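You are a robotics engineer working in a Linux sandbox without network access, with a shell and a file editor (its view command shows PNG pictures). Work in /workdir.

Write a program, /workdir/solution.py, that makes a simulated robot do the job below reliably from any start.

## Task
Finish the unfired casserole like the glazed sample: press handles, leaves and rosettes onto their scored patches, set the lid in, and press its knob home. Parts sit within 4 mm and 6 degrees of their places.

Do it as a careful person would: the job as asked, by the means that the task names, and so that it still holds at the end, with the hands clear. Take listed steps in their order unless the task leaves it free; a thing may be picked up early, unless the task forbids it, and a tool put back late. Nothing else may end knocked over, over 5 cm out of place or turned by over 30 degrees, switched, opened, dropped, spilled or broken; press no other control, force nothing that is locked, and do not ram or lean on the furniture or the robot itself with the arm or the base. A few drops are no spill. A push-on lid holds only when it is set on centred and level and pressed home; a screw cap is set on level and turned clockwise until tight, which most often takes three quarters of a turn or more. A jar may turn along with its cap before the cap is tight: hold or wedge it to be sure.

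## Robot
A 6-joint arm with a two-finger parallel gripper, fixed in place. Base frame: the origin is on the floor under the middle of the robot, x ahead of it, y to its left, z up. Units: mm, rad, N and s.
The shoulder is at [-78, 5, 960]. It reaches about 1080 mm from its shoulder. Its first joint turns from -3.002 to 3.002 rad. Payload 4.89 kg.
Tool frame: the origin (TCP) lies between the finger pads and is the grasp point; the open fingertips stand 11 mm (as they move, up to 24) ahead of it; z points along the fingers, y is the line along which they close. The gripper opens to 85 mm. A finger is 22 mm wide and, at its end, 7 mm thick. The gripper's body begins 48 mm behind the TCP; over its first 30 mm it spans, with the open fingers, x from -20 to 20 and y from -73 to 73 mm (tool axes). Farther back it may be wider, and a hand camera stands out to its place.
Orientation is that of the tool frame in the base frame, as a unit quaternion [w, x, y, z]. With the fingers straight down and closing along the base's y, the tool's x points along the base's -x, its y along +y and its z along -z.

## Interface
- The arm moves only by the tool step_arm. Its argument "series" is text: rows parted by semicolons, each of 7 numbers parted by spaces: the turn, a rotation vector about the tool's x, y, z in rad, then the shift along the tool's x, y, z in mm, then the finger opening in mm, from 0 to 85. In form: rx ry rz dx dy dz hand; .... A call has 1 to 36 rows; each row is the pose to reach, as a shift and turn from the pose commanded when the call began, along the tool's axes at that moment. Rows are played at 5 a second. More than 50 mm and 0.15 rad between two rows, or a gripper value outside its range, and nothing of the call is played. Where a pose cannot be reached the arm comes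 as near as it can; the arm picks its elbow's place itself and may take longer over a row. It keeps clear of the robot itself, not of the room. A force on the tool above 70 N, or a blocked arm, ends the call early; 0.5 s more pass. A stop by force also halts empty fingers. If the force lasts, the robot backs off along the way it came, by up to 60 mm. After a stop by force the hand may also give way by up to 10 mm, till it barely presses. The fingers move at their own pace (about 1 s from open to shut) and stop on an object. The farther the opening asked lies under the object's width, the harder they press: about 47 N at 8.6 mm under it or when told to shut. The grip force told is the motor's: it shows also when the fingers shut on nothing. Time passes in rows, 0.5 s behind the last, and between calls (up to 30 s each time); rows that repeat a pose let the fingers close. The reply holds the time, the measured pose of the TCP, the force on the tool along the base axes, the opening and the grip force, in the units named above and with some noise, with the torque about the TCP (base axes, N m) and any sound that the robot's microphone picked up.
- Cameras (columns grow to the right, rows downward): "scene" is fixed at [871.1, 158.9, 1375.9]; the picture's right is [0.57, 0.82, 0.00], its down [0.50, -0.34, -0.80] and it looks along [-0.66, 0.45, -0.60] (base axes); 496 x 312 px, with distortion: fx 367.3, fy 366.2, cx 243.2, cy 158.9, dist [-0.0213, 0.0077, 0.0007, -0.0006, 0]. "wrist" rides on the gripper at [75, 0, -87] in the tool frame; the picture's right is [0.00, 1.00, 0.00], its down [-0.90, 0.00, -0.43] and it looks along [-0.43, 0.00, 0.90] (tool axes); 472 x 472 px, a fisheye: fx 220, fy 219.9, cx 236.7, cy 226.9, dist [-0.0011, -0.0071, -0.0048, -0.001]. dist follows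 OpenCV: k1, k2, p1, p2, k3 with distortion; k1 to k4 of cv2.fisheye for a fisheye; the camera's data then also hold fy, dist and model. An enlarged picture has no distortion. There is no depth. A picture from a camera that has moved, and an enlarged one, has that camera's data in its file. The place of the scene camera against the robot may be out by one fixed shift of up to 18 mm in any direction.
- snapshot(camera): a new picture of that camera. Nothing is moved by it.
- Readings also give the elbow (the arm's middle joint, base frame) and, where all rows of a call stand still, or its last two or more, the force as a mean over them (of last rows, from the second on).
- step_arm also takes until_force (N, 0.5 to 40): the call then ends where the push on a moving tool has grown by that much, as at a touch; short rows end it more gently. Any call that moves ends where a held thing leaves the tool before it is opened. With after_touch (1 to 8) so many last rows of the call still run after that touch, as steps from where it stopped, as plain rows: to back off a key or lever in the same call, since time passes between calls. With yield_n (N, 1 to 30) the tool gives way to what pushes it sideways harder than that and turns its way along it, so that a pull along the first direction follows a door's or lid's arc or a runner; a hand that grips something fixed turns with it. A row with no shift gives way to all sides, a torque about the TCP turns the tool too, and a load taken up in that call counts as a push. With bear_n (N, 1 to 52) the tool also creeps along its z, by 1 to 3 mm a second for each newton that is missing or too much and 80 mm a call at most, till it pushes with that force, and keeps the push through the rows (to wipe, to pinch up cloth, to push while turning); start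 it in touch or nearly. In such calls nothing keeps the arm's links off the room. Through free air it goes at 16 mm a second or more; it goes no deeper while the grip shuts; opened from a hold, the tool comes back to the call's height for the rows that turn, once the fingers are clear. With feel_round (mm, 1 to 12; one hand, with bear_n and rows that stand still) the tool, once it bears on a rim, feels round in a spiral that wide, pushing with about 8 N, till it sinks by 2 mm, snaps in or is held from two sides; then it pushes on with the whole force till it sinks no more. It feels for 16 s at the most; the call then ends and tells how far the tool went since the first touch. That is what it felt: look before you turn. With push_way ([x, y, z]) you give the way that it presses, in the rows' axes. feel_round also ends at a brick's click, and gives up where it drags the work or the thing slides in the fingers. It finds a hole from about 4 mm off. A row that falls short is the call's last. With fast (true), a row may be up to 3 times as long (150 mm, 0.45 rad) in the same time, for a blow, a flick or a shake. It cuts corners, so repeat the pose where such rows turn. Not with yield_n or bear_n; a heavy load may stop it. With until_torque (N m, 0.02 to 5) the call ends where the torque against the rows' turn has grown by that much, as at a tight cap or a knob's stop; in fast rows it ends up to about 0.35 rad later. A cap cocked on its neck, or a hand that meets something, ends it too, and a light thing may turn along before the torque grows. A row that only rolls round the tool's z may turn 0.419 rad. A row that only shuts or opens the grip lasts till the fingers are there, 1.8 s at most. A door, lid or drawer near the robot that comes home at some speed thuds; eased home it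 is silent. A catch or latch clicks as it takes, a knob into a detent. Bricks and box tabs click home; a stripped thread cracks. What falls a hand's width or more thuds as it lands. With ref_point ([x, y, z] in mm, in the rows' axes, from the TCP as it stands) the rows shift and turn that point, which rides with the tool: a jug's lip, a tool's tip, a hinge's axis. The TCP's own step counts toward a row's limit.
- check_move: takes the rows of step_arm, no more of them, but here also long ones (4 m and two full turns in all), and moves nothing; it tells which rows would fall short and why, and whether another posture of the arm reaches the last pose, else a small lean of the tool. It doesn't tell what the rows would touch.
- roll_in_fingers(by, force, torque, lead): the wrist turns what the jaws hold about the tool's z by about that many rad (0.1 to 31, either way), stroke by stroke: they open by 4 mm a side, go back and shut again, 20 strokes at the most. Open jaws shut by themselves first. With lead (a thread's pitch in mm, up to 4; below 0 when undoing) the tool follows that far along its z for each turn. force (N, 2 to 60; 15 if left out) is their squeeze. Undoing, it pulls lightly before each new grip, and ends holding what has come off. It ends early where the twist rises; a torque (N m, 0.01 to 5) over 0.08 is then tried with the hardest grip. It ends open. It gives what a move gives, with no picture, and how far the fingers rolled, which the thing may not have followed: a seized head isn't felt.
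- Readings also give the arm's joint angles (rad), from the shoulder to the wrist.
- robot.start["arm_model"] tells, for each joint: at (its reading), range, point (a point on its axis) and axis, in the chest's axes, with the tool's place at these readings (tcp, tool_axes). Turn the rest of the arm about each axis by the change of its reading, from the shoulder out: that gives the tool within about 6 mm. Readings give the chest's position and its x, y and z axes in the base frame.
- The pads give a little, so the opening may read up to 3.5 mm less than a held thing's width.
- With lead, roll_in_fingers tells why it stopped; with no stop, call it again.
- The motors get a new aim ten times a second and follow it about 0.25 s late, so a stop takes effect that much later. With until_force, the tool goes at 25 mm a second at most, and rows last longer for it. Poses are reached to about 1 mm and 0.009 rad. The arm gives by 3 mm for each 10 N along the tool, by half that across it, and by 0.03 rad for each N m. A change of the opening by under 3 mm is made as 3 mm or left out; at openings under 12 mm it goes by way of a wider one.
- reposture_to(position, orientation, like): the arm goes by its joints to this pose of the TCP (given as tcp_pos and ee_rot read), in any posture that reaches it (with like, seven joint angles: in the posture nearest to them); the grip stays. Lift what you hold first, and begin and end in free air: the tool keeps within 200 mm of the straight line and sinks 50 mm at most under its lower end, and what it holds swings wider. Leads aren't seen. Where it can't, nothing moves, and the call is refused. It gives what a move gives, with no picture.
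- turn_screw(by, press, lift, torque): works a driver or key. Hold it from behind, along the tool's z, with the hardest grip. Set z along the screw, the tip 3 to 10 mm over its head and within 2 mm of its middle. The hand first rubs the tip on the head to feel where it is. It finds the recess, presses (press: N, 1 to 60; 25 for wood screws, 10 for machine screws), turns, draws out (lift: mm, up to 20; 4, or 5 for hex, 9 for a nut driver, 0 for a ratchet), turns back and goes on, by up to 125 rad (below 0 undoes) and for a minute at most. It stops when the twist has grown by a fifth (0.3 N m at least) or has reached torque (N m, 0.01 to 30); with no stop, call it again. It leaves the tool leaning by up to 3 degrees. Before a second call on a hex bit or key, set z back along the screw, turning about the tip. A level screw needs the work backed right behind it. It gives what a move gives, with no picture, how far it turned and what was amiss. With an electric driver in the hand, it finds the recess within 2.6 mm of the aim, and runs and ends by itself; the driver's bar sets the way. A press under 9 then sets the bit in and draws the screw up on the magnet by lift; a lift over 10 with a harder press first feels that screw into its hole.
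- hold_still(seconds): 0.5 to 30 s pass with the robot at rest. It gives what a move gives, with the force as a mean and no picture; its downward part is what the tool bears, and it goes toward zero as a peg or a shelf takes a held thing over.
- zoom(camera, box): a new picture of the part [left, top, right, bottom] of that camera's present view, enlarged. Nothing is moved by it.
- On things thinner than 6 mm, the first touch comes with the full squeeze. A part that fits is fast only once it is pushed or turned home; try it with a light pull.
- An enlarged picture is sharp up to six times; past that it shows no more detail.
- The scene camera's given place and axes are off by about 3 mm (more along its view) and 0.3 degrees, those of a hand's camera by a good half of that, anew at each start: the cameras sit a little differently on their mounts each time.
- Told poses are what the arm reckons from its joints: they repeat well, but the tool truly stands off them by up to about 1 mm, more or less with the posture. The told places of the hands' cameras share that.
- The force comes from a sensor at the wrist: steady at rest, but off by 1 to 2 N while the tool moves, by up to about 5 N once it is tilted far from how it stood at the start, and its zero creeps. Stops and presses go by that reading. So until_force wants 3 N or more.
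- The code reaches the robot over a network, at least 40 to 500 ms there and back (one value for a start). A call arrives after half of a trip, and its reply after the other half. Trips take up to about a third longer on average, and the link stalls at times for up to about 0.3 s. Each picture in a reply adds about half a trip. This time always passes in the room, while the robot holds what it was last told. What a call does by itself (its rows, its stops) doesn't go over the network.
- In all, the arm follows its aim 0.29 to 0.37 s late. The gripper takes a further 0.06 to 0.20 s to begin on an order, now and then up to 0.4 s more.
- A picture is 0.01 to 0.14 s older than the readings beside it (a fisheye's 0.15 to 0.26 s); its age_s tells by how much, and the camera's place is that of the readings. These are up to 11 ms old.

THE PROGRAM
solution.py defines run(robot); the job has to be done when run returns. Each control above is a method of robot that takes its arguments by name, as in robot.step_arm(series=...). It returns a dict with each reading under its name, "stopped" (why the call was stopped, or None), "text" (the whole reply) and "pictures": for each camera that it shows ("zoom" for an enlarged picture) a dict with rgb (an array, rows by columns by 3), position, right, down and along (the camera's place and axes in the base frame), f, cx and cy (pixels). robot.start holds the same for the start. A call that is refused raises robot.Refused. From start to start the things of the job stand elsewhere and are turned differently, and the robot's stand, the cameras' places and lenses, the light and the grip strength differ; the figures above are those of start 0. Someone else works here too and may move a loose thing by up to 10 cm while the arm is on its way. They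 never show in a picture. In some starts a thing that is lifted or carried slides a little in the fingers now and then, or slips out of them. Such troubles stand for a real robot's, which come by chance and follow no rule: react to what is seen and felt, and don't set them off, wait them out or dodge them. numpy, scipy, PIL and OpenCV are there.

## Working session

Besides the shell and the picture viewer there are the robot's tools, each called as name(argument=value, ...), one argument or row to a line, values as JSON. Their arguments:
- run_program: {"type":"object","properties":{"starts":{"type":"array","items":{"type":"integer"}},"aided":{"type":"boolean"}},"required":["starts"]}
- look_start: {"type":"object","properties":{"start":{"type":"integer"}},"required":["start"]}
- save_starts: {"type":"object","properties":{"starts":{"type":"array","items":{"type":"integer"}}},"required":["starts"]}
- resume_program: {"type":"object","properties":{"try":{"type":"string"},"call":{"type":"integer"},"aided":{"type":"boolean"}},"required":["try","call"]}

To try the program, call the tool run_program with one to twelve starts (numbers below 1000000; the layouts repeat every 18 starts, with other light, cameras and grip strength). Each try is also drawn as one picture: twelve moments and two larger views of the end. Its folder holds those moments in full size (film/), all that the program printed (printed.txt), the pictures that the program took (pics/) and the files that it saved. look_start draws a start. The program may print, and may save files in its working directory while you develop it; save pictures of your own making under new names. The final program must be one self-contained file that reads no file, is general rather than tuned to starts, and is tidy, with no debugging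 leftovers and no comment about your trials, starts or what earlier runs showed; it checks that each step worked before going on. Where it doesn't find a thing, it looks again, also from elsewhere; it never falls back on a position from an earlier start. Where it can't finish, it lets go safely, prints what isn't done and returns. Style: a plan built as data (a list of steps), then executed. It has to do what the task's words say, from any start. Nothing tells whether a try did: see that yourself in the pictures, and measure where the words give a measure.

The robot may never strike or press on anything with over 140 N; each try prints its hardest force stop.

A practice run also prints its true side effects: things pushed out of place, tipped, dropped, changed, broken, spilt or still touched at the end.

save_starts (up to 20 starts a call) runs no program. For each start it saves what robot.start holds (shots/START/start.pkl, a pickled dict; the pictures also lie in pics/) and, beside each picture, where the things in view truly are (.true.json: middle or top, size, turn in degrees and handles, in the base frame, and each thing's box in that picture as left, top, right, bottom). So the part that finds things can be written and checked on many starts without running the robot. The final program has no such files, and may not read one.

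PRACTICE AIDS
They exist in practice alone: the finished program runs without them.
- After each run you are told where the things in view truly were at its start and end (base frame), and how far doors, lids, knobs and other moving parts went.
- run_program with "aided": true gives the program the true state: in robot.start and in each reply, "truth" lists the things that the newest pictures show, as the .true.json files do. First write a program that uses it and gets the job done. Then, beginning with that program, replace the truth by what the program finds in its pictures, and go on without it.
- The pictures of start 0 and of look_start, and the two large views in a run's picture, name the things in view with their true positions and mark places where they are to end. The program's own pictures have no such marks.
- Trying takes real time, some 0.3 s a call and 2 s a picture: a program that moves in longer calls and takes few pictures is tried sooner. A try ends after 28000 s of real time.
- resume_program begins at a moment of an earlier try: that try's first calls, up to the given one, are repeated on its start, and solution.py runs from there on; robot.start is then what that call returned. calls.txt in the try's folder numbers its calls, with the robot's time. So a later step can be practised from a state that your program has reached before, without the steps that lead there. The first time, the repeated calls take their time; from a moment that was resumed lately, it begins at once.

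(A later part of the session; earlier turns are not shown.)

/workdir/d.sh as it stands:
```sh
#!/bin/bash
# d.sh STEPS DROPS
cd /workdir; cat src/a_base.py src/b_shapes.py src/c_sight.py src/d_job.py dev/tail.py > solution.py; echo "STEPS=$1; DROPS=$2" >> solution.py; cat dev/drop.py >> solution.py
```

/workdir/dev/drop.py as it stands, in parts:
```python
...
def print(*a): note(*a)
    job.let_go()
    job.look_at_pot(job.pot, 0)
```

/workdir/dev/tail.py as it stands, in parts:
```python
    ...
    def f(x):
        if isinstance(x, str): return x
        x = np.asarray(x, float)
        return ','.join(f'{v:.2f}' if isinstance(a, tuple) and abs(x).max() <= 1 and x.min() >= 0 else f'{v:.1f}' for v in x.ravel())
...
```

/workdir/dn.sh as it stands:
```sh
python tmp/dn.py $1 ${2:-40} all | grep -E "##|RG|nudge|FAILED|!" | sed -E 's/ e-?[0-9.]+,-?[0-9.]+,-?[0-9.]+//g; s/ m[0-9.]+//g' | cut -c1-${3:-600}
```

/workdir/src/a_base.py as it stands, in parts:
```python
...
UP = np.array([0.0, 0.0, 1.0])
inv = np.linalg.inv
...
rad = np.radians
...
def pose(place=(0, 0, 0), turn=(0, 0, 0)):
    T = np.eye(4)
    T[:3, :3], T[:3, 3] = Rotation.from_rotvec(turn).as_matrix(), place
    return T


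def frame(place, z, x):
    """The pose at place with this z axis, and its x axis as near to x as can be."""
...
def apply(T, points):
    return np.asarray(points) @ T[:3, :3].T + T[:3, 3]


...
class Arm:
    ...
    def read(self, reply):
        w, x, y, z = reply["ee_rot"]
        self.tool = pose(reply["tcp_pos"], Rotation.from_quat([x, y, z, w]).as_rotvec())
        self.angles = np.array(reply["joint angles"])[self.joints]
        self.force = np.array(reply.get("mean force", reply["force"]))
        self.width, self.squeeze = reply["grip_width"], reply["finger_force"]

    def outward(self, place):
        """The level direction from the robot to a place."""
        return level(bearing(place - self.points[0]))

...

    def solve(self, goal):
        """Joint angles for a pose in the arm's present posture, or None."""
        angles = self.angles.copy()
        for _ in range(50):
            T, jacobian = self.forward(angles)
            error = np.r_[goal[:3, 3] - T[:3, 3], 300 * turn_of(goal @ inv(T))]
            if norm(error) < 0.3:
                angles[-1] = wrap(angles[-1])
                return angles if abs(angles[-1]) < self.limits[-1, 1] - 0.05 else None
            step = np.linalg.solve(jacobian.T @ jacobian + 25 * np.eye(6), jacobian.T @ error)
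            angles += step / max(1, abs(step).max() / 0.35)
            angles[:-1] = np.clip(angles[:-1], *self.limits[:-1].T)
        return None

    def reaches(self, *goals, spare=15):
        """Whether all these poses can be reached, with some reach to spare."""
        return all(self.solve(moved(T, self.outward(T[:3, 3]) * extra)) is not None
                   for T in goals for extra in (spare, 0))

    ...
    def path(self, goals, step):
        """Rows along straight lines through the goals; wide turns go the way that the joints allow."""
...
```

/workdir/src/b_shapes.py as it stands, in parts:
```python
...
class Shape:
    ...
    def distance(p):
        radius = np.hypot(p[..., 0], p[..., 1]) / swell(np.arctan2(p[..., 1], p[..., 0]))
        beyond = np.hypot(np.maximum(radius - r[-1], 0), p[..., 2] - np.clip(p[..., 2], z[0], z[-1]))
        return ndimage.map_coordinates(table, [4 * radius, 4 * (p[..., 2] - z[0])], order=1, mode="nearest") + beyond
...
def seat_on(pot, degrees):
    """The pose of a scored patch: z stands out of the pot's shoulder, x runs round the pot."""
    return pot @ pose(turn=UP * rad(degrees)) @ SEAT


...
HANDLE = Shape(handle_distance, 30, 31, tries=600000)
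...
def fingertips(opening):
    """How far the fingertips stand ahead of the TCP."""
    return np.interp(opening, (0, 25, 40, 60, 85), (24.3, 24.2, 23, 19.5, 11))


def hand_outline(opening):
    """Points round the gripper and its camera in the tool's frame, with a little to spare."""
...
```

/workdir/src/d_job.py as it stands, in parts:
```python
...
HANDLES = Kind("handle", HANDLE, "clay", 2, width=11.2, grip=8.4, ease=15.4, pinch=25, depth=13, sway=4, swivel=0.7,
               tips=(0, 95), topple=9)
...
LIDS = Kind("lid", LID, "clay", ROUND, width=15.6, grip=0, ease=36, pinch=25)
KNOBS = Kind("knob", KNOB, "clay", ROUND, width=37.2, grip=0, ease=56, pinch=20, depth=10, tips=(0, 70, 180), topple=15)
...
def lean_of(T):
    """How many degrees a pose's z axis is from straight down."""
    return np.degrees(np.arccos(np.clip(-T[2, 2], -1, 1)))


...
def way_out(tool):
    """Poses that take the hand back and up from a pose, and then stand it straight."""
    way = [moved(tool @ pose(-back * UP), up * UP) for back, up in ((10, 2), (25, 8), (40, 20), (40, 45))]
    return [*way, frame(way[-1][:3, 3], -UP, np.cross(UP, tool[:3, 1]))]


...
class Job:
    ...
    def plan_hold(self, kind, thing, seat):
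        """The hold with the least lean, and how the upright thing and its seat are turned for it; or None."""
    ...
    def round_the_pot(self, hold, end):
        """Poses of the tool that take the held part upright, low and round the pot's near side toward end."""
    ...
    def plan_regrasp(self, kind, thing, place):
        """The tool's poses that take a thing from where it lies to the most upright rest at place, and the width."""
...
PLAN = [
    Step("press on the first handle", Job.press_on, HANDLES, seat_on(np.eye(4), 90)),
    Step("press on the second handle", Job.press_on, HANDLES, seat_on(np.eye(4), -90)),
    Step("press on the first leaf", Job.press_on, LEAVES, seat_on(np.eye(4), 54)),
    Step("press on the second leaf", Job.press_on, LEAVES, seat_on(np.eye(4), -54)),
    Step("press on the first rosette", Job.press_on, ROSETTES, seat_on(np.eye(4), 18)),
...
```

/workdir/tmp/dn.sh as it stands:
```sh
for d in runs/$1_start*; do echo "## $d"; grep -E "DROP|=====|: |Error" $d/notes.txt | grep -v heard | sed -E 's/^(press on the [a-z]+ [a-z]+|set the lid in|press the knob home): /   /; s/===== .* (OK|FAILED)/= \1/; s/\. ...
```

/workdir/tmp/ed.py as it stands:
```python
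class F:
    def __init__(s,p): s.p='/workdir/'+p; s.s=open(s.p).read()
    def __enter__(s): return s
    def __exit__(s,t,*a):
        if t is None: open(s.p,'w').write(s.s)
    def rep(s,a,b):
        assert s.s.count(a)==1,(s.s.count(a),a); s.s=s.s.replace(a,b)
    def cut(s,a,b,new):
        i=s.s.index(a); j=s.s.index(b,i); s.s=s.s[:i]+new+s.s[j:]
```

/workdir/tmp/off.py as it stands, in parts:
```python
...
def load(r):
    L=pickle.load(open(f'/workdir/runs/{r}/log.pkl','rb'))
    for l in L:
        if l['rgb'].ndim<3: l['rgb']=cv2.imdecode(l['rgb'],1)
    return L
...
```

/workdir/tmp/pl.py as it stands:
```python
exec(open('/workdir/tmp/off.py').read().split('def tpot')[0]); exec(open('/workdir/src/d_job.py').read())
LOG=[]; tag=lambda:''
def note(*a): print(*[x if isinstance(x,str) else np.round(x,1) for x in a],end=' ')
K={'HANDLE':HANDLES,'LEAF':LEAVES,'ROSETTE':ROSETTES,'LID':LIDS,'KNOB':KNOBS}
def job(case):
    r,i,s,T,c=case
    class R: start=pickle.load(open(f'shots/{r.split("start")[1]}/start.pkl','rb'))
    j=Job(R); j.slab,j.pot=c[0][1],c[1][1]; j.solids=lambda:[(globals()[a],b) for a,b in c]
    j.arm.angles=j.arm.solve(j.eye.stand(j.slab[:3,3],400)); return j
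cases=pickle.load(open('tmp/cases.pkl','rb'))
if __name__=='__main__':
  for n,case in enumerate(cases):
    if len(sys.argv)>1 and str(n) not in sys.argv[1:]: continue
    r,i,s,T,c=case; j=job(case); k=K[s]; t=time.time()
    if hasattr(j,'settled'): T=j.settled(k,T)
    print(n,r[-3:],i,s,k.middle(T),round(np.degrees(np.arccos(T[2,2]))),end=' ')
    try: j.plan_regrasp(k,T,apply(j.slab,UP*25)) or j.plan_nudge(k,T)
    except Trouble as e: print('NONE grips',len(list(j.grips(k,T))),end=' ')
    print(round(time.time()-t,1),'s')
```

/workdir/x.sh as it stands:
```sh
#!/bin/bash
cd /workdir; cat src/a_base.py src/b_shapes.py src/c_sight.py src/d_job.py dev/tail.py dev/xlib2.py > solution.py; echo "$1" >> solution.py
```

run_program(
  starts=[100,101,102,107],
  aided=true,
)

```text
start 100: the program crashed; ended at 0 s after 0 calls; force stops 0; side effects: none; picture: runs/075_start100/film.png
truly, at the start (base frame, mm): loop handle middle [555.0, 568.0, 780.0], turned 41.0 degrees; loop handle middle [607.0, 508.0, 780.0], turned 41.0 degrees; clay leaf middle [494.0, 516.0, 769.0], turned -49.0 degrees; clay leaf middle [546.0, 455.0, 769.0], turned -49.0 degrees; clay rosette middle [434.0, 464.0, 769.0], turned -49.0 degrees; clay rosette middle [486.0, 403.0, 769.0], turned -49.0 degrees; knobless lid middle [301.0, 934.0, 757.0], turned 103.0 degrees; clay knob middle [143.0, 748.0, 754.0], turned -154.0 degrees; white witness cone middle [33.0, 839.0, 774.0], turned -45.0 degrees; pink witness cone middle [58.0, 864.0, 774.0], turned -45.0 degrees; unfired casserole middle [385.0, 675.0, 803.0], turned -45.0 degrees; dark cone rack middle [57.0, 863.0, 748.0], turned 45.0 degrees; yellow witness cone middle [84.0, 890.0, 774.0], turned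 -45.0 degrees; three-point stilt middle [-44.0, 911.0, 746.0], turned -45.0 degrees
truly, at the end (base frame, mm): loop handle middle [555.0, 568.0, 780.0], turned 41.0 degrees; loop handle middle [607.0, 508.0, 780.0], turned 41.0 degrees; clay leaf middle [494.0, 516.0, 769.0], turned -49.0 degrees; clay leaf middle [546.0, 455.0, 769.0], turned -49.0 degrees; clay rosette middle [434.0, 464.0, 769.0], turned -49.0 degrees; clay rosette middle [486.0, 403.0, 769.0], turned -49.0 degrees; knobless lid middle [301.0, 934.0, 757.0], turned 103.0 degrees; clay knob middle [143.0, 748.0, 754.0], turned -154.0 degrees; white witness cone middle [33.0, 839.0, 774.0], turned -45.0 degrees; pink witness cone middle [58.0, 864.0, 774.0], turned -45.0 degrees; unfired casserole middle [385.0, 675.0, 803.0], turned -45.0 degrees; dark cone rack middle [57.0, 863.0, 748.0], turned 45.0 degrees; yellow witness cone middle [84.0, 890.0, 774.0], turned -45.0 degrees; three-point stilt middle [-44.0, 911.0, 746.0], turned -45.0 degrees
Traceback (most recent call last):
  File "solution.py", line 1493
    job.let_go()
IndentationError: unexpected indent

start 101: the program crashed; ended at 0 s after 0 calls; force stops 0; side effects: none; picture: runs/075_start101/film.png
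truly, at the start (base frame, mm): loop handle middle [449.0, 622.0, 780.0], turned 45.0 degrees; loop handle middle [507.0, 566.0, 780.0], turned 45.0 degrees; clay leaf middle [393.0, 565.0, 769.0], turned -45.0 degrees; clay leaf middle [450.0, 509.0, 769.0], turned -45.0 degrees; clay rosette middle [337.0, 508.0, 769.0], turned -45.0 degrees; clay rosette middle [394.0, 452.0, 769.0], turned -45.0 degrees; knobless lid middle [66.0, 824.0, 757.0], turned -137.0 degrees; clay knob middle [231.0, 955.0, 754.0], turned -113.0 degrees; red tape gun middle [598.0, 377.0, 769.0], turned 55.0 degrees; slate slab middle [422.0, 537.0, 752.0], turned -45.0 degrees; brown carton left bottom flap middle [684.0, 140.0, 748.0], turned to 0.0 degrees (shut 90.0, open 0.0); brown carton left wall middle [739.0, 195.0, 748.0], turned to 2.0 degrees (shut 90.0, open 0.0); brown carton front bottom flap middle [699.0, 119.0, 742.0], turned to 0.0 degrees (shut 90.0, open 0.0)
truly, at the end (base frame, mm): loop handle middle [449.0, 622.0, 780.0], turned 45.0 degrees; loop handle middle [507.0, 566.0, 780.0], turned 45.0 degrees; clay leaf middle [393.0, 565.0, 769.0], turned -45.0 degrees; clay leaf middle [450.0, 509.0, 769.0], turned -45.0 degrees; clay rosette middle [337.0, 508.0, 769.0], turned -45.0 degrees; clay rosette middle [394.0, 452.0, 769.0], turned -45.0 degrees; knobless lid middle [66.0, 824.0, 757.0], turned -137.0 degrees; clay knob middle [231.0, 955.0, 754.0], turned -113.0 degrees; red tape gun middle [598.0, 377.0, 769.0], turned 55.0 degrees; slate slab middle [422.0, 537.0, 752.0], turned -45.0 degrees; brown carton left bottom flap middle [684.0, 140.0, 748.0], turned to 0.0 degrees (shut 90.0, open 0.0); brown carton left wall middle [739.0, 195.0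, 748.0], turned to 2.0 degrees (shut 90.0, open 0.0); brown carton front bottom flap middle [699.0, 119.0, 742.0], turned to 0.0 degrees (shut 90.0, open 0.0)
truly, parts that move: brown carton left bottom flap turns from 90 (shut) to 0 (open) degrees: 0 at the start, 0 to 0 on the way, 0 at the end; brown carton left wall turns from 90 (shut) to 0 (open) degrees: 2 at the start, 2 to 2 on the way, 2 at the end; brown carton front bottom flap turns from 90 (shut) to 0 (open) degrees: 0 at the start, 0 to 0 on the way, 0 at the end
Traceback (most recent call last):
  File "solution.py", line 1493
    job.let_go()
IndentationError: unexpected indent

start 102: the program crashed; ended at 0 s after 0 calls; force stops 0; side effects: none; picture: runs/075_start102/film.png
truly, at the start (base frame, mm): loop handle middle [497.0, 464.0, 780.0], turned 44.0 degrees; loop handle middle [552.0, 407.0, 780.0], turned 44.0 degrees; clay leaf middle [439.0, 409.0, 769.0], turned -46.0 degrees; clay leaf middle [495.0, 351.0, 769.0], turned -46.0 degrees; clay rosette middle [382.0, 353.0, 769.0], turned -46.0 degrees; clay rosette middle [437.0, 296.0, 769.0], turned -46.0 degrees; knobless lid middle [277.0, 818.0, 757.0], turned 151.0 degrees; clay knob middle [201.0, 676.0, 754.0], turned -179.0 degrees; red tape gun middle [668.0, 235.0, 769.0], turned 55.0 degrees; brown carton left bottom flap middle [755.0, -2.0, 748.0], turned to 0.0 degrees (shut 90.0, open 0.0); brown carton front bottom flap middle [770.0, -22.0, 742.0], turned to 0.0 degrees (shut 90.0, open 0.0); brown carton left wall middle [810.0, 53.0, 748.0], turned to 2.0 degrees (shut 90.0, open 0.0); brown carton middle [827.0, 35.0, 742.0], turned -45.0 degrees; brown carton left top flap middle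 [864.0, 108.0, 748.0], turned to 0.0 degrees (shut 90.0, open 0.0); slate slab middle [467.0, 380.0, 752.0], turned -46.0 degrees
truly, at the end (base frame, mm): loop handle middle [497.0, 464.0, 780.0], turned 44.0 degrees; loop handle middle [552.0, 407.0, 780.0], turned 44.0 degrees; clay leaf middle [439.0, 409.0, 769.0], turned -46.0 degrees; clay leaf middle [495.0, 351.0, 769.0], turned -46.0 degrees; clay rosette middle [382.0, 353.0, 769.0], turned -46.0 degrees; clay rosette middle [437.0, 296.0, 769.0], turned -46.0 degrees; knobless lid middle [277.0, 818.0, 757.0], turned 151.0 degrees; clay knob middle [201.0, 676.0, 754.0], turned -179.0 degrees; red tape gun middle [668.0, 235.0, 769.0], turned 55.0 degrees; brown carton left bottom flap middle [755.0, -2.0, 748.0], turned to 0.0 degrees (shut 90.0, open 0.0); brown carton front bottom flap middle [770.0, -22.0, 742.0], turned to 0.0 degrees (shut 90.0, open 0.0); brown carton left wall middle [810.0, 53.0, 748.0], turned to 2.0 degrees (shut 90.0, open 0.0); brown carton middle [827.0, 35.0, 742.0], turned -45.0 degrees; brown carton left top flap middle [864.0, 108.0, 748.0], turned to 0.0 degrees (shut 90.0, open 0.0); slate slab middle [467.0, 380.0, 752.0], turned -46.0 degrees
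truly, parts that move: brown carton left bottom flap turns from 90 (shut) to 0 (open) degrees: 0 at the start, 0 to 0 on the way, 0 at the end; brown carton front bottom flap turns from 90 (shut) to 0 (open) degrees: 0 at the start, 0 to 0 on the way, 0 at the end; brown carton left wall turns from 90 (shut) to 0 (open) degrees: 2 at the start, 2 to 2 on the way, 2 at the end; brown carton left top flap turns from 90 (shut) to 0 (open) degrees: 0 at the start, 0 to 0 on the way, 0 at the end
Traceback (most recent call last):
  File "solution.py", line 1493
    job.let_go()
IndentationError: unexpected indent

start 107: the program crashed; ended at 0 s after 0 calls; force stops 0; side effects: none; picture: runs/075_start107/film.png
truly, at the start (base frame, mm): loop handle middle [508.0, 531.0, 780.0], turned 48.0 degrees; loop handle middle [567.0, 477.0, 780.0], turned 48.0 degrees; clay leaf middle [454.0, 472.0, 769.0], turned -42.0 degrees; clay leaf middle [513.0, 418.0, 769.0], turned -42.0 degrees; clay rosette middle [400.0, 413.0, 769.0], turned -42.0 degrees; clay rosette middle [459.0, 359.0, 769.0], turned -42.0 degrees; knobless lid middle [253.0, 905.0, 757.0], turned 64.0 degrees; clay knob middle [187.0, 683.0, 754.0], turned -138.0 degrees; unfired casserole middle [350.0, 640.0, 803.0], turned -45.0 degrees; slate slab middle [484.0, 445.0, 752.0], turned -42.0 degrees
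truly, at the end (base frame, mm): loop handle middle [508.0, 531.0, 780.0], turned 48.0 degrees; loop handle middle [567.0, 477.0, 780.0], turned 48.0 degrees; clay leaf middle [454.0, 472.0, 769.0], turned -42.0 degrees; clay leaf middle [513.0, 418.0, 769.0], turned -42.0 degrees; clay rosette middle [400.0, 413.0, 769.0], turned -42.0 degrees; clay rosette middle [459.0, 359.0, 769.0], turned -42.0 degrees; knobless lid middle [253.0, 905.0, 757.0], turned 64.0 degrees; clay knob middle [187.0, 683.0, 754.0], turned -138.0 degrees; unfired casserole middle [350.0, 640.0, 803.0], turned -45.0 degrees; slate slab middle [484.0, 445.0, 752.0], turned -42.0 degrees
Traceback (most recent call last):
  File "solution.py", line 1493
    job.let_go()
IndentationError: unexpected indent
```

```bash
cd /workdir; ./dn.sh $(ls runs | tail -1 | cut -c1-3) 60 900 | sed -E 's/ #[0-9]+ c[0-9]+//g; s/ r[0-9.]+//g'
```

```text
## 075_start100Traceback (most recent call last):
  File "/workdir/tmp/dn.py", line 5, in <module>
    for l in open(d+'/notes.txt'):
             ~~~~^^^^^^^^^^^^^^^^
FileNotFoundError: [Errno 2] No such file or directory: 'runs/075_start100/notes.txt'
```

```bash
cd /workdir && sed -i '/^def print(\*a): note/d' dev/drop.py && echo 'def print(*a): note(*a)' >> dev/drop.py && echo 'python -c "import runpy; runpy.run_path(\"solution.py\"); print(\"ok\")"' | tee -a d.sh >> x.sh && ./d.sh "range(4)" "[0,0,1,1,1,2,3,3]"; python -m pyflakes solution.py 2>&1 | head
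```

```text
ok
python3.13: No module named pyflakes
```

run_program(
  starts=[100,101,102,107],
  aided=true,
)

```text
start 100: the program ran to its end; ended at 1516 s after 593 calls; force stops 0; side effects: none; picture: runs/076_start100/film.png
truly, at the start (base frame, mm): loop handle middle [555.0, 568.0, 780.0], turned 41.0 degrees; loop handle middle [607.0, 508.0, 780.0], turned 41.0 degrees; clay leaf middle [494.0, 516.0, 769.0], turned -49.0 degrees; clay leaf middle [546.0, 455.0, 769.0], turned -49.0 degrees; clay rosette middle [434.0, 464.0, 769.0], turned -49.0 degrees; clay rosette middle [486.0, 403.0, 769.0], turned -49.0 degrees; knobless lid middle [301.0, 934.0, 757.0], turned 103.0 degrees; clay knob middle [143.0, 748.0, 754.0], turned -154.0 degrees; white witness cone middle [33.0, 839.0, 774.0], turned -45.0 degrees; pink witness cone middle [58.0, 864.0, 774.0], turned -45.0 degrees; unfired casserole middle [385.0, 675.0, 803.0], turned -45.0 degrees; dark cone rack middle [57.0, 863.0, 748.0], turned 45.0 degrees; yellow witness cone middle [84.0, 890.0, 774.0], turned -45.0 degrees; three-point stilt middle [-44.0, 911.0, 746.0], turned -45.0 degrees
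truly, at the end (base frame, mm): loop handle middle [313.0, 744.0, 844.0], turned 45.0 degrees; loop handle middle [451.0, 606.0, 844.0], turned 45.0 degrees; clay leaf middle [395.0, 586.0, 836.0], turned -171.0 degrees; clay leaf middle [294.0, 690.0, 836.0], turned -99.0 degrees; clay rosette middle [434.0, 464.0, 769.0], turned -49.0 degrees; clay rosette middle [485.0, 402.0, 769.0], turned -50.0 degrees; knobless lid middle [301.0, 934.0, 757.0], turned 103.0 degrees; clay knob middle [143.0, 748.0, 754.0], turned -154.0 degrees; unfired casserole middle [382.0, 676.0, 803.0], turned -45.0 degrees; slate slab middle [520.0, 486.0, 752.0], turned -49.0 degrees; glazed sample middle [527.0, 986.0, 929.0], turned -45.0 degrees
truly, parts that move: brown carton left top flap turns from 90 (shut) to 0 (open) degrees: 0 at the start, 0 to 0 on the way, 0 at the end; brown carton left wall turns from 90 (shut) to 0 (open) degrees: 2 at the start, 2 to 2 on the way, 2 at the end; brown carton front top flap turns from 90 (shut) to 0 (open) degrees: 0 at the start, 0 to 0 on the way, 0 at the end; brown carton left bottom flap turns from 90 (shut) to 0 (open) degrees: 0 at the start, 0 to 0 on the way, 0 at the end; brown carton front bottom flap turns from 90 (shut) to 0 (open) degrees: 0 at the start, 0 to 0 on the way, 0 at the end

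start 101: the program ran to its end; ended at 1657 s after 659 calls; force stops 0; side effects: none; picture: runs/076_start101/film.png
truly, at the start (base frame, mm): loop handle middle [449.0, 622.0, 780.0], turned 45.0 degrees; loop handle middle [507.0, 566.0, 780.0], turned 45.0 degrees; clay leaf middle [393.0, 565.0, 769.0], turned -45.0 degrees; clay leaf middle [450.0, 509.0, 769.0], turned -45.0 degrees; clay rosette middle [337.0, 508.0, 769.0], turned -45.0 degrees; clay rosette middle [394.0, 452.0, 769.0], turned -45.0 degrees; knobless lid middle [66.0, 824.0, 757.0], turned -137.0 degrees; clay knob middle [231.0, 955.0, 754.0], turned -113.0 degrees; red tape gun middle [598.0, 377.0, 769.0], turned 55.0 degrees; slate slab middle [422.0, 537.0, 752.0], turned -45.0 degrees; brown carton left bottom flap middle [684.0, 140.0, 748.0], turned to 0.0 degrees (shut 90.0, open 0.0); brown carton left wall middle [739.0, 195.0, 748.0], turned to 2.0 degrees (shut 90.0, open 0.0); brown carton front bottom flap middle [699.0, 119.0, 742.0], turned to 0.0 degrees (shut 90.0, open 0.0)
truly, at the end (base frame, mm): loop handle middle [346.0, 641.0, 843.0], turned 45.0 degrees; loop handle middle [209.0, 781.0, 843.0], turned 45.0 degrees; clay leaf middle [290.0, 621.0, 836.0], turned 9.0 degrees; clay leaf middle [188.0, 725.0, 836.0], turned -99.0 degrees; clay rosette middle [337.0, 508.0, 769.0], turned -45.0 degrees; clay rosette middle [394.0, 452.0, 769.0], turned -45.0 degrees; knobless lid middle [65.0, 823.0, 757.0], turned -136.0 degrees; clay knob middle [231.0, 955.0, 754.0], turned -113.0 degrees; unfired casserole middle [277.0, 711.0, 803.0], turned -45.0 degrees; slate slab middle [422.0, 537.0, 752.0], turned -45.0 degrees; glazed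 sample middle [421.0, 1022.0, 929.0], turned -45.0 degrees
truly, parts that move: brown carton left bottom flap turns from 90 (shut) to 0 (open) degrees: 0 at the start, 0 to 0 on the way, 0 at the end; brown carton left wall turns from 90 (shut) to 0 (open) degrees: 2 at the start, 2 to 2 on the way, 2 at the end; brown carton front bottom flap turns from 90 (shut) to 0 (open) degrees: 0 at the start, 0 to 0 on the way, 0 at the end; brown carton left top flap turns from 90 (shut) to 0 (open) degrees: 0 at the start, 0 to 0 on the way, 0 at the end

start 102: the program ran to its end; ended at 1548 s after 700 calls; force stops 0; side effects: none; picture: runs/076_start102/film.png
truly, at the start (base frame, mm): loop handle middle [497.0, 464.0, 780.0], turned 44.0 degrees; loop handle middle [552.0, 407.0, 780.0], turned 44.0 degrees; clay leaf middle [439.0, 409.0, 769.0], turned -46.0 degrees; clay leaf middle [495.0, 351.0, 769.0], turned -46.0 degrees; clay rosette middle [382.0, 353.0, 769.0], turned -46.0 degrees; clay rosette middle [437.0, 296.0, 769.0], turned -46.0 degrees; knobless lid middle [277.0, 818.0, 757.0], turned 151.0 degrees; clay knob middle [201.0, 676.0, 754.0], turned -179.0 degrees; red tape gun middle [668.0, 235.0, 769.0], turned 55.0 degrees; brown carton left bottom flap middle [755.0, -2.0, 748.0], turned to 0.0 degrees (shut 90.0, open 0.0); brown carton front bottom flap middle [770.0, -22.0, 742.0], turned to 0.0 degrees (shut 90.0, open 0.0); brown carton left wall middle [810.0, 53.0, 748.0], turned to 2.0 degrees (shut 90.0, open 0.0); brown carton middle [827.0, 35.0, 742.0], turned -45.0 degrees; brown carton left top flap middle [864.0, 108.0, 748.0], turned to 0.0 degrees (shut 90.0, open 0.0); slate slab middle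 [467.0, 380.0, 752.0], turned -46.0 degrees
truly, at the end (base frame, mm): loop handle middle [421.0, 500.0, 844.0], turned 45.0 degrees; loop handle middle [294.0, 678.0, 750.0], turned 72.0 degrees; clay leaf middle [364.0, 479.0, 836.0], turned -171.0 degrees; clay leaf middle [269.0, 584.0, 754.0], turned 51.0 degrees; clay rosette middle [382.0, 353.0, 769.0], turned -46.0 degrees; clay rosette middle [437.0, 296.0, 769.0], turned -46.0 degrees; knobless lid middle [277.0, 818.0, 757.0], turned 151.0 degrees; clay knob middle [205.0, 676.0, 754.0], turned -179.0 degrees; unfired casserole middle [351.0, 569.0, 803.0], turned -45.0 degrees; slate slab middle [467.0, 380.0, 752.0], turned -46.0 degrees; glazed sample middle [491.0, 880.0, 929.0], turned -45.0 degrees; sample plinth middle [491.0, 880.0, 795.0], turned -45.0 degrees
truly, parts that move: brown carton left bottom flap turns from 90 (shut) to 0 (open) degrees: 0 at the start, 0 to 0 on the way, 0 at the end; brown carton front bottom flap turns from 90 (shut) to 0 (open) degrees: 0 at the start, 0 to 0 on the way, 0 at the end; brown carton left wall turns from 90 (shut) to 0 (open) degrees: 2 at the start, 2 to 2 on the way, 2 at the end; brown carton left top flap turns from 90 (shut) to 0 (open) degrees: 0 at the start, 0 to 0 on the way, 0 at the end

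start 107: the program ran to its end; ended at 2857 s after 1072 calls; force stops 0; side effects: none; picture: runs/076_start107/film.png
truly, at the start (base frame, mm): loop handle middle [508.0, 531.0, 780.0], turned 48.0 degrees; loop handle middle [567.0, 477.0, 780.0], turned 48.0 degrees; clay leaf middle [454.0, 472.0, 769.0], turned -42.0 degrees; clay leaf middle [513.0, 418.0, 769.0], turned -42.0 degrees; clay rosette middle [400.0, 413.0, 769.0], turned -42.0 degrees; clay rosette middle [459.0, 359.0, 769.0], turned -42.0 degrees; knobless lid middle [253.0, 905.0, 757.0], turned 64.0 degrees; clay knob middle [187.0, 683.0, 754.0], turned -138.0 degrees; unfired casserole middle [350.0, 640.0, 803.0], turned -45.0 degrees; slate slab middle [484.0, 445.0, 752.0], turned -42.0 degrees
truly, at the end (base frame, mm): loop handle middle [418.0, 570.0, 843.0], turned 45.0 degrees; clay leaf middle [258.0, 653.0, 836.0], turned 81.0 degrees; clay leaf middle [361.0, 550.0, 836.0], turned 9.0 degrees; clay rosette middle [399.0, 413.0, 769.0], turned -42.0 degrees; clay rosette middle [459.0, 359.0, 769.0], turned -42.0 degrees; knobless lid middle [253.0, 905.0, 757.0], turned 64.0 degrees; clay knob middle [187.0, 684.0, 754.0], turned -138.0 degrees; unfired casserole middle [348.0, 639.0, 803.0], turned -45.0 degrees; slate slab middle [484.0, 445.0, 752.0], turned -42.0 degrees; glazed sample middle [491.0, 951.0, 929.0], turned -45.0 degrees
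truly, parts that move: brown carton left top flap turns from 90 (shut) to 0 (open) degrees: 0 at the start, 0 to 0 on the way, 0 at the end; brown carton left wall turns from 90 (shut) to 0 (open) degrees: 2 at the start, 2 to 2 on the way, 2 at the end; brown carton left bottom flap turns from 90 (shut) to 0 (open) degrees: 0 at the start, 0 to 0 on the way, 0 at the end; brown carton front top flap turns from 90 (shut) to 0 (open) degrees: 0 at the start, 0 to 0 on the way, 0 at the end; brown carton front bottom flap turns from 90 (shut) to 0 (open) degrees: 0 at the start, 0 to 0 on the way, 0 at the end
```

```bash
cd /workdir; ./dn.sh $(ls runs | tail -1 | cut -c1-3) 60 1200 | sed -E 's/ #[0-9]+ c[0-9]+//g; s/ r[0-9.]+//g'
```

```text
## 076_start100
 * second handle OK | found RG 0/0 w11.4 t0 =11.2 c88 found DROP 301,552,770 c106 found DROP 277,783,783 c126 found RG 0/-10 w12.4 t0 =11.6 c147 !row 1 steps farther than a row can; nothing moved letting go: row 27 steps farther than a row can; nothing moved loc 284,349,756 t13 #82 loc 500,626,759 t39 #84 loc 607,676,745 t97 #97 RG 52/-44 w15.4 t15 =12.0 c225 found DROP 275,785,773 c245 found !a pose is out of reach found !a pose is out of reach found RG 0/0 w11.4 t0 =11.2 c309 found
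 * second leaf OK | loc 406,549,743 t178 #167 RG -30/60 w32.0 t92 =32.0 c413 loc 522,485,773 t88 #177 RG 0/60 w32.0 t28 =32.0 c445 found DROP 262,693,867 c465 loc 225,800,746 t86 #195 RG 0/-44 w32.0 t42 =32.0 c497 found DROP 238,696,789 c516 loc 237,700,742 t180 #211 RG 60/-44 w16.8 t76 =16.8 c548 found
## 076_start101
 * first handle OK | found DROP 388,598,853 c20 found DROP 383,604,825 c40 loc 398,614,779 t0 #34 RG 0/-0 w11.4 t0 =11.2 c76 found
 * second handle OK | loc 380,608,770 t98 #59 RG 0/60 w57.5 t38 =58.0 c137 loc 467,588,770 t97 #73 RG 44/-44 w57.5 t9 !the fingers met something beside the handle loc 467,588,770 t97 #91 RG 52/-44 w15.4 t15 =12.4 c204 found DROP 188,804,874 c226 loc 146,812,746 t98 #113 RG 0/-44 w57.5 t54 =58.0 c261 loc 469,587,770 t96 #127 RG 44/-44 w57.5 t8 !the fingers met something beside the handle loc 469,587,770 t97 #145 RG 52/-44 w15.4 t15 =12.8 c330 found DROP 184,807,854 c352 loc 165,908,745 t95 #167 RG 60/-35 w57.5 t0 !the fingers met something beside the handle loc 165,908,745 t95 #185 RG 60/-35 w57.5 t0 =58.0 c419 loc 440,620,779 t0 #199 RG 0/0 w11.4 t0 =11.2 c455 found DROP 134,671,770 c473 found
 * first leaf OK | found DROP 317,566,789 c518 found nudge -144.0 0.00 5.0 0.30 -16.0 pushed 55.6 found RG 0/0 w16.8 t0 =16.8 c553 found
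## 076_start102
 * first handle OK | found DROP 451,466,834 c20 found RG 0/0 w11.4 t0 =11.2 c40 found DROP 487,432,822 c58 found
 * second handle FAILED | found DROP 245,673,806 c103 loc 232,601,748 t110 #56 RG 60/-44 w57.5 t6 !the fingers met something beside the handle loc 232,601,748 t115 #74 RG 45/-44 w15.4 t32 =13.0 c174 !it slipped out of the fingers loc 230,466,746 t95 #92 RG 60/-35 w57.5 t0 !the arm fell short loc 230,465,746 t95 #110 RG 60/-44 w15.4 t10 =13.0 c271 found DROP 258,661,874 c292 loc 281,674,749 t108 #132 RG 52/-44 w15.4 t24 !it slipped out of the fingers loc 283,677,749 t105 #150 RG -30/45 w15.3 t59 !the fingers met something beside the handle loc 283,678,748 t111 #168 RG 0/57 w14.9 t33 !the fingers met something beside the handle loc 283,678,749 t114 #186 RG 60/-44 w57.5 t10 !it slipped out of the fingers
 * first leaf OK | found DROP 373,421,789 c443 found RG 0/0 w32.0 t0 !the fingers met something beside the leaf found
 * second leaf FAILED | loc 347,449,743 t5 #226 RG 0/5 w32.0 t0 !the fingers met something beside the leaf loc 347,449,743 t2 #240 nudge -144.0 0.00 5.0 0.95 -10.0 pushed 55.8 found DROP 248,463,764 c576 found DROP 223,588,845 c596 !no loose leaf was found !no loose leaf was found
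## 076_start107
 * first handle OK | found DROP 447,541,849 c20 found DROP 479,511,845 c40 loc 454,518,771 t96 #34 RG 0/60 w57.5 t36 =58.4 c77 loc 441,550,746 t100 #48 nudge -144.0 -12.0 5.0 0.30 -36.0 pushed 55.6 loc 417,522,746 t99 #63 nudge -144.0 -12.0 11.0 0.30 -32.0 pushed 55.7 loc 390,496,746 t97 #78 RG 0/-44 w57.5 t53 =58.1 c176 loc 448,420,771 t97 #92 RG 60/-37 w57.5 t0 =58.4 c213 found
 * second handle FAILED | loc 543,498,771 t97 #119 RG -30/60 w57.5 t7 =58.4 c282 loc 451,411,780 t1 #133 RG 0/0 w11.4 t0 =11.2 c320 found DROP 250,739,831 c339 loc 355,742,748 t33 #155 loc 313,547,761 t16 #166 RG 37/33 w14.2 t0 =7.3 c389 !the handle is not in the fingers loc 454,595,764 t48 #184 loc 456,605,758 t73 #186 loc 294,326,742 t17 #188 loc 457,595,759 t34 #190 loc 420,575,753 t26 #192 loc 461,588,755 t54 #205 loc 287,349,746 t50 #207 loc 290,354,757 t1 #209 loc 462,586,756 t41 #211 loc 458,573,741 t130 #213 loc 284,714,757 t97 #226 nudge -168.0 -12.0 2.5 0.95 -26.0 pushed 56.2 loc 295,322,750 t18 #252 loc 455,596,764 t39 #254 loc 285,289,751 t9 #256 loc 455,592,759 t36 #258 loc 462,586,755 t41 #271 loc 292,355,751 t3 #273 loc 462,586,755 t41 #275 loc 281,710,756 t90 #288 nudge 72.0 12.0 2.5 0.95 -36.0 pushed 56.1 loc 286,293,750 t27 #314 loc 456,596,758 t46 #316 loc 444,590,750 t97 #318 loc 411,559,754 t10 #320 loc 460,585,753 t42 #333 loc 290,355,748 t20 #335 loc 288,360,749 t14 #337 loc 433,565,758 t60 #339 loc 421,602,766 t29 #361 !the handle can be neither pinched nor pushed as it lies loc 410
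```

```bash
cd /workdir; grep -n -B5 -A2 "row 1 steps" runs/076_start100/notes.txt | cut -c1-150; grep -n -B3 "a pose is out" runs/076_start100/notes.txt | cut -c1-120; sed -n 145,156p runs/076_start100/calls.txt; cat > tmp/p4.py <<'E'
__name__='x'
exec(open('/workdir/tmp/pl.py').read())
np.set_printoptions(precision=2)
L=load('076_start100')
case=[c for c in cases if c[0]=='073_start100'][0]; j=job(case); a=j.arm
n=[l for l in open('runs/076_start100/notes.txt')]
k=[i for i,l in enumerate(n) if 'row 1 steps' in l][0]
w=[l for l in n[:k] if 'found' in l][-1].split(); T=pose(eval(w[2]),UP*rad(float(w[3])))
start,end,width=j.plan_regrasp(HANDLES,T,apply(j.slab,UP*25)); print()
j.held=j.sought=HANDLES; j.haunts={LIDS:[np.array([301,934,740])],KNOBS:[np.array([143,748,740])]}
a.aim=way_out(start)[-1]; a.angles=a.solve(a.aim); print(a.angles); place=apply(j.slab,UP*25)
base = frame(apply(a.aim, UP * (fingertips(width) + 30)), UP, -a.outward(start[:3, 3]))
for P in j.round_the_pot(inv(base) @ a.aim, frame(place, UP, -a.outward(place)))[:8]: print(P[:3,3],a.solve(P))
E
python tmp/p4.py
```

```text
37-   check 2.0,3.0,1.1,-0.6 0.29,0.82 #49 c134
38-   check 0.4,2.7,-2.2,5.4 0.12,0.39 #51 c137
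39-   found handle 294.9,788.4,740.0 44.1 #53 c140
40-   regrasp 666.0 3.7 lean 0.00 -10.5 w 12.4 tip 0.00 room 2.7 #54 c142
41-   width 11.6 16.9 #54 c147
42:press on the second handle: row 1 steps farther than a row can; nothing moved #54 c150
43-letting go: row 27 steps farther than a row can; nothing moved #54 c152
44-   check 2.4,1.6,-1.7,-2.9 0.32,0.81 #56 c157
57-   check 0.5,3.8,2.1,3.9 0.11,0.39 #106 c256
58-   found handle 280.5,793.5,740.0 50.7 #108 c259
59-handle at 282.0,794.5,740.0 lean 15.0 11.2 20.8 #110 c265
60:press on the second handle: a pose is out of reach #110 c265
--
62-   check 6.1,1.1,1.6,9.8 0.10,0.39 #114 c278
63-   found handle 281.3,793.3,740.0 50.8 #116 c281
64-handle at 282.7,794.9,740.0 lean 15.0 11.2 22.4 #118 c287
65:press on the second handle: a pose is out of reach #118 c287
145 337.2 s step_arm
146 342.3 s step_arm
147 345.0 s step_arm
148 347.6 s step_arm
149 355.9 s step_arm
150 358.1 s step_arm
151 359.6 s step_arm
152 367.8 s step_arm
153 370.7 s step_arm
154 370.9 s zoom
155 371.4 s zoom
156 376.2 s step_arm
   regrasp 666 3.4 lean 0.0 10.5 w 12.4 tip 0.0 room 2.8 
[ 1.12  0.96  0.86  1.82  1.57 -2.97]
[296.72 805.   873.63] [ 1.12  0.95  0.85  1.8   1.57 -2.97]
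[286.36 788.83 810.25] [ 1.13  0.96  1.01  1.97  1.57 -2.98]
[273.65 776.62 810.25] [ 1.14  0.92  1.08  2.    1.57 -2.98]
[262.45 763.   810.25] [ 1.14  0.88  1.16  2.04  1.57 -2.99]
[252.93 748.17 810.25] [ 1.14  0.84  1.23  2.08  1.57 -2.99]
[245.22 732.32 810.25] [ 1.14  0.81  1.3   2.11  1.57 -2.99]
[239.42 715.67 810.25] [ 1.14  0.77  1.37  2.14  1.57 -3.  ]
[235.61 698.46 810.25] [ 1.14  0.74  1.44  2.17  1.57 -3.  ]
```

```bash
cd /workdir && python - <<'E'
import sys; sys.path.insert(0,'tmp')
from ed import F
with F('src/a_base.py') as f:
    f.rep('''    def solve(self, goal):
        """Joint angles for a pose in the arm's present posture, or None."""''','''    def solve(self, goal, spare=0.02):
        """Joint angles for a pose in the arm's present posture, with some roll of the wrist to spare; or None."""''')
    f.rep('self.limits[-1, 1] - 0.05','self.limits[-1, 1] - spare')
    f.rep('* extra)) is not None','* extra), 0.3) is not None')
E
cat > tmp/p4.py <<'E'
__name__='x'
exec(open('/workdir/tmp/pl.py').read())
np.set_printoptions(precision=2)
case=[c for c in cases if c[0]=='073_start100'][0]; j=job(case); a=j.arm
T=pose((281.3,793.3,740),UP*rad(50.8))
j.held=j.sought=HANDLES; j.haunts={LIDS:[np.array([301,934,740])],KNOBS:[np.array([143,748,740])]}
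p=j.plan_hold(HANDLES,T,j.pot@PLAN[1].seat); print(p is None)
if p:
    hold,start,end=p; a.aim=start@hold; a.angles=a.solve(a.aim); print(lean_of(hold),a.angles)
    for P in j.round_the_pot(hold,end@pose(45*UP)): print(P[:3,3],a.solve(P))
E
python tmp/p4.py
```

```text
True
```

```bash
cd /workdir && grep -h -B3 "met something" runs/076_start101/notes.txt | cut -c1-130 | head -20; grep -h -B3 "met something" runs/076_start102/notes.txt | cut -c1-130 | grep -E "regrasp|met"; cat > solution.py <<'E'
import cv2
def run(robot):
    s=robot.start; print({k:s[k] for k in ('tcp_pos','ee_rot','force','wrist_torque','grip_width','stopped')})
    cv2.imwrite('w.png',robot.snapshot(camera='wrist')['pictures']['wrist']['rgb'][...,::-1])
E
```

```text
   locate handle 467.8,588.9,770.7 97.0 0.98 0.98,0.98,0.97 #73 c164
     truly loop handle -1.2,-0.1,-0.1 #73 c165
   regrasp 195.0 71.4 lean 44.0 -44.0 w 57.5 tip 9.0 room 3.7 #74 c167
press on the second handle: the fingers met something beside the handle #74 c170
--
   locate handle 469.1,587.4,770.9 96.5 0.97 0.96,0.98,0.98 #127 c290
     truly loop handle -0.9,-0.6,-0.2 #127 c291
   regrasp 199.0 64.7 lean 44.0 -44.0 w 57.5 tip 8.5 room 3.3 #128 c293
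press on the second handle: the fingers met something beside the handle #128 c296
--
   locate handle 165.3,908.2,745.7 94.9 0.98 0.96,0.99,1.00 #167 c379
     truly loop handle -0.7,-0.8,-0.2 #167 c380
   regrasp 209.0 39.5 lean 60.0 -34.9 w 57.5 tip 0.00 room 2.6 #168 c382
press on the second handle: the fingers met something beside the handle #168 c386
   regrasp 42.0 67.0 lean 60.3 -44.0 w 57.5 tip 6.4 room 2.1 #57 c136
press on the second handle: the fingers met something beside the handle #57 c140
   regrasp 47.0 158.2 lean -30.0 45.4 w 15.3 tip 58.7 room 0.23 #151 c359
press on the second handle: the fingers met something beside the handle #151 c363
   regrasp 56.0 166.7 lean 0.00 56.6 w 14.9 tip 33.3 room 0.23 #169 c392
press on the second handle: the fingers met something beside the handle #169 c396
   regrasp 4.0 12.8 lean 0.00 0.00 w 32.0 tip 0.00 room 0.56 #198 c459
press on the first leaf: the fingers met something beside the leaf #198 c462
   regrasp 3.0 85.9 lean 0.00 4.8 w 32.0 tip 0.00 room 1.5 #227 c524
press on the second leaf: the fingers met something beside the leaf #227 c527
```

resume_program(
  try="076_start101",
  call=170,
)

```text
start 101: the program ran to its end; ended at 406 s after 1 calls; force stops 0; side effects: cas handle0 is still touched; picture: runs/077_start101/film.png
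truly, at the start (base frame, mm): loop handle middle [449.0, 622.0, 780.0], turned 45.0 degrees; loop handle middle [507.0, 566.0, 780.0], turned 45.0 degrees; clay leaf middle [393.0, 565.0, 769.0], turned -45.0 degrees; clay leaf middle [450.0, 509.0, 769.0], turned -45.0 degrees; clay rosette middle [337.0, 508.0, 769.0], turned -45.0 degrees; clay rosette middle [394.0, 452.0, 769.0], turned -45.0 degrees; knobless lid middle [66.0, 824.0, 757.0], turned -137.0 degrees; clay knob middle [231.0, 955.0, 754.0], turned -113.0 degrees; red tape gun middle [598.0, 377.0, 769.0], turned 55.0 degrees; slate slab middle [422.0, 537.0, 752.0], turned -45.0 degrees; brown carton left bottom flap middle [684.0, 140.0, 748.0], turned to 0.0 degrees (shut 90.0, open 0.0); brown carton left wall middle [739.0, 195.0, 748.0], turned to 2.0 degrees (shut 90.0, open 0.0); brown carton front bottom flap middle [699.0, 119.0, 742.0], turned to 0.0 degrees (shut 90.0, open 0.0)
truly, at the end (base frame, mm): loop handle middle [469.0, 589.0, 772.0], turned 58.0 degrees; clay leaf middle [450.0, 509.0, 769.0], turned -45.0 degrees; clay rosette middle [337.0, 508.0, 769.0], turned -45.0 degrees; clay rosette middle [394.0, 452.0, 769.0], turned -45.0 degrees; knobless lid middle [66.0, 824.0, 757.0], turned -137.0 degrees; clay knob middle [231.0, 955.0, 754.0], turned -113.0 degrees; slate slab middle [422.0, 537.0, 752.0], turned -45.0 degrees; unfired casserole middle [280.0, 711.0, 803.0], turned -45.0 degrees; red tape gun middle [598.0, 377.0, 769.0], turned 55.0 degrees; sample plinth middle [421.0, 1022.0, 795.0], turned -45.0 degrees; glazed sample middle [421.0, 1022.0, 929.0], turned -45.0 degrees
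truly, parts that move: brown carton left bottom flap turns from 90 (shut) to 0 (open) degrees: 0 at the start, 0 to 0 on the way, 0 at the end; brown carton left wall turns from 90 (shut) to 0 (open) degrees: 2 at the start, 2 to 2 on the way, 2 at the end; brown carton front bottom flap turns from 90 (shut) to 0 (open) degrees: 0 at the start, 0 to 0 on the way, 0 at the end; brown carton left top flap turns from 90 (shut) to 0 (open) degrees: 0 at the start, 0 to 0 on the way, 0 at the end
{'tcp_pos': [460.3, 593.3, 813.9], 'ee_rot': [0.103, 0.894, -0.252, 0.356], 'force': [1.7, -0.4, 1.4], 'wrist_torque': [0.03, 0.15, 0.01], 'grip_width': 64.8, 'stopped': "stopped in row 15: the force on the tool changed by as much as was asked; the commanded pose now lies on the row's line, as far along as the tool got"}
```

```bash
cd /workdir && cat > tmp/p4.py <<'E'
__name__='x'
exec(open('/workdir/tmp/pl.py').read())
tool=pose([460.3, 593.3, 813.9],Rotation.from_quat([0.894, -0.252, 0.356,0.103]).as_rotvec())
pot=pose((280,711,740),UP*rad(-135)); H=seat_on(pot,90); print(H[:3,3])
P=apply(inv(tool)@H,HANDLE.points); r=np.hypot(P[:,0],P[:,1]); print(P[r.argmin()],r.min(),P[P[:,0].argmax()],fingertips(64.8))
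print(HANDLE.distance(apply(inv(H)@tool,hand_outline(64.8))).min())
E
python tmp/p4.py; ls runs/077_start101/film | tail -3
```

```text
[341.7 649.3 833.3]
[ -51.2   10.2 -103. ] 52.24133785692563 [ -50.8   15.4 -103.9] 17.868000000000002
7.279266164513287
09_274s.png
10_346s.png
11_406s.png
```

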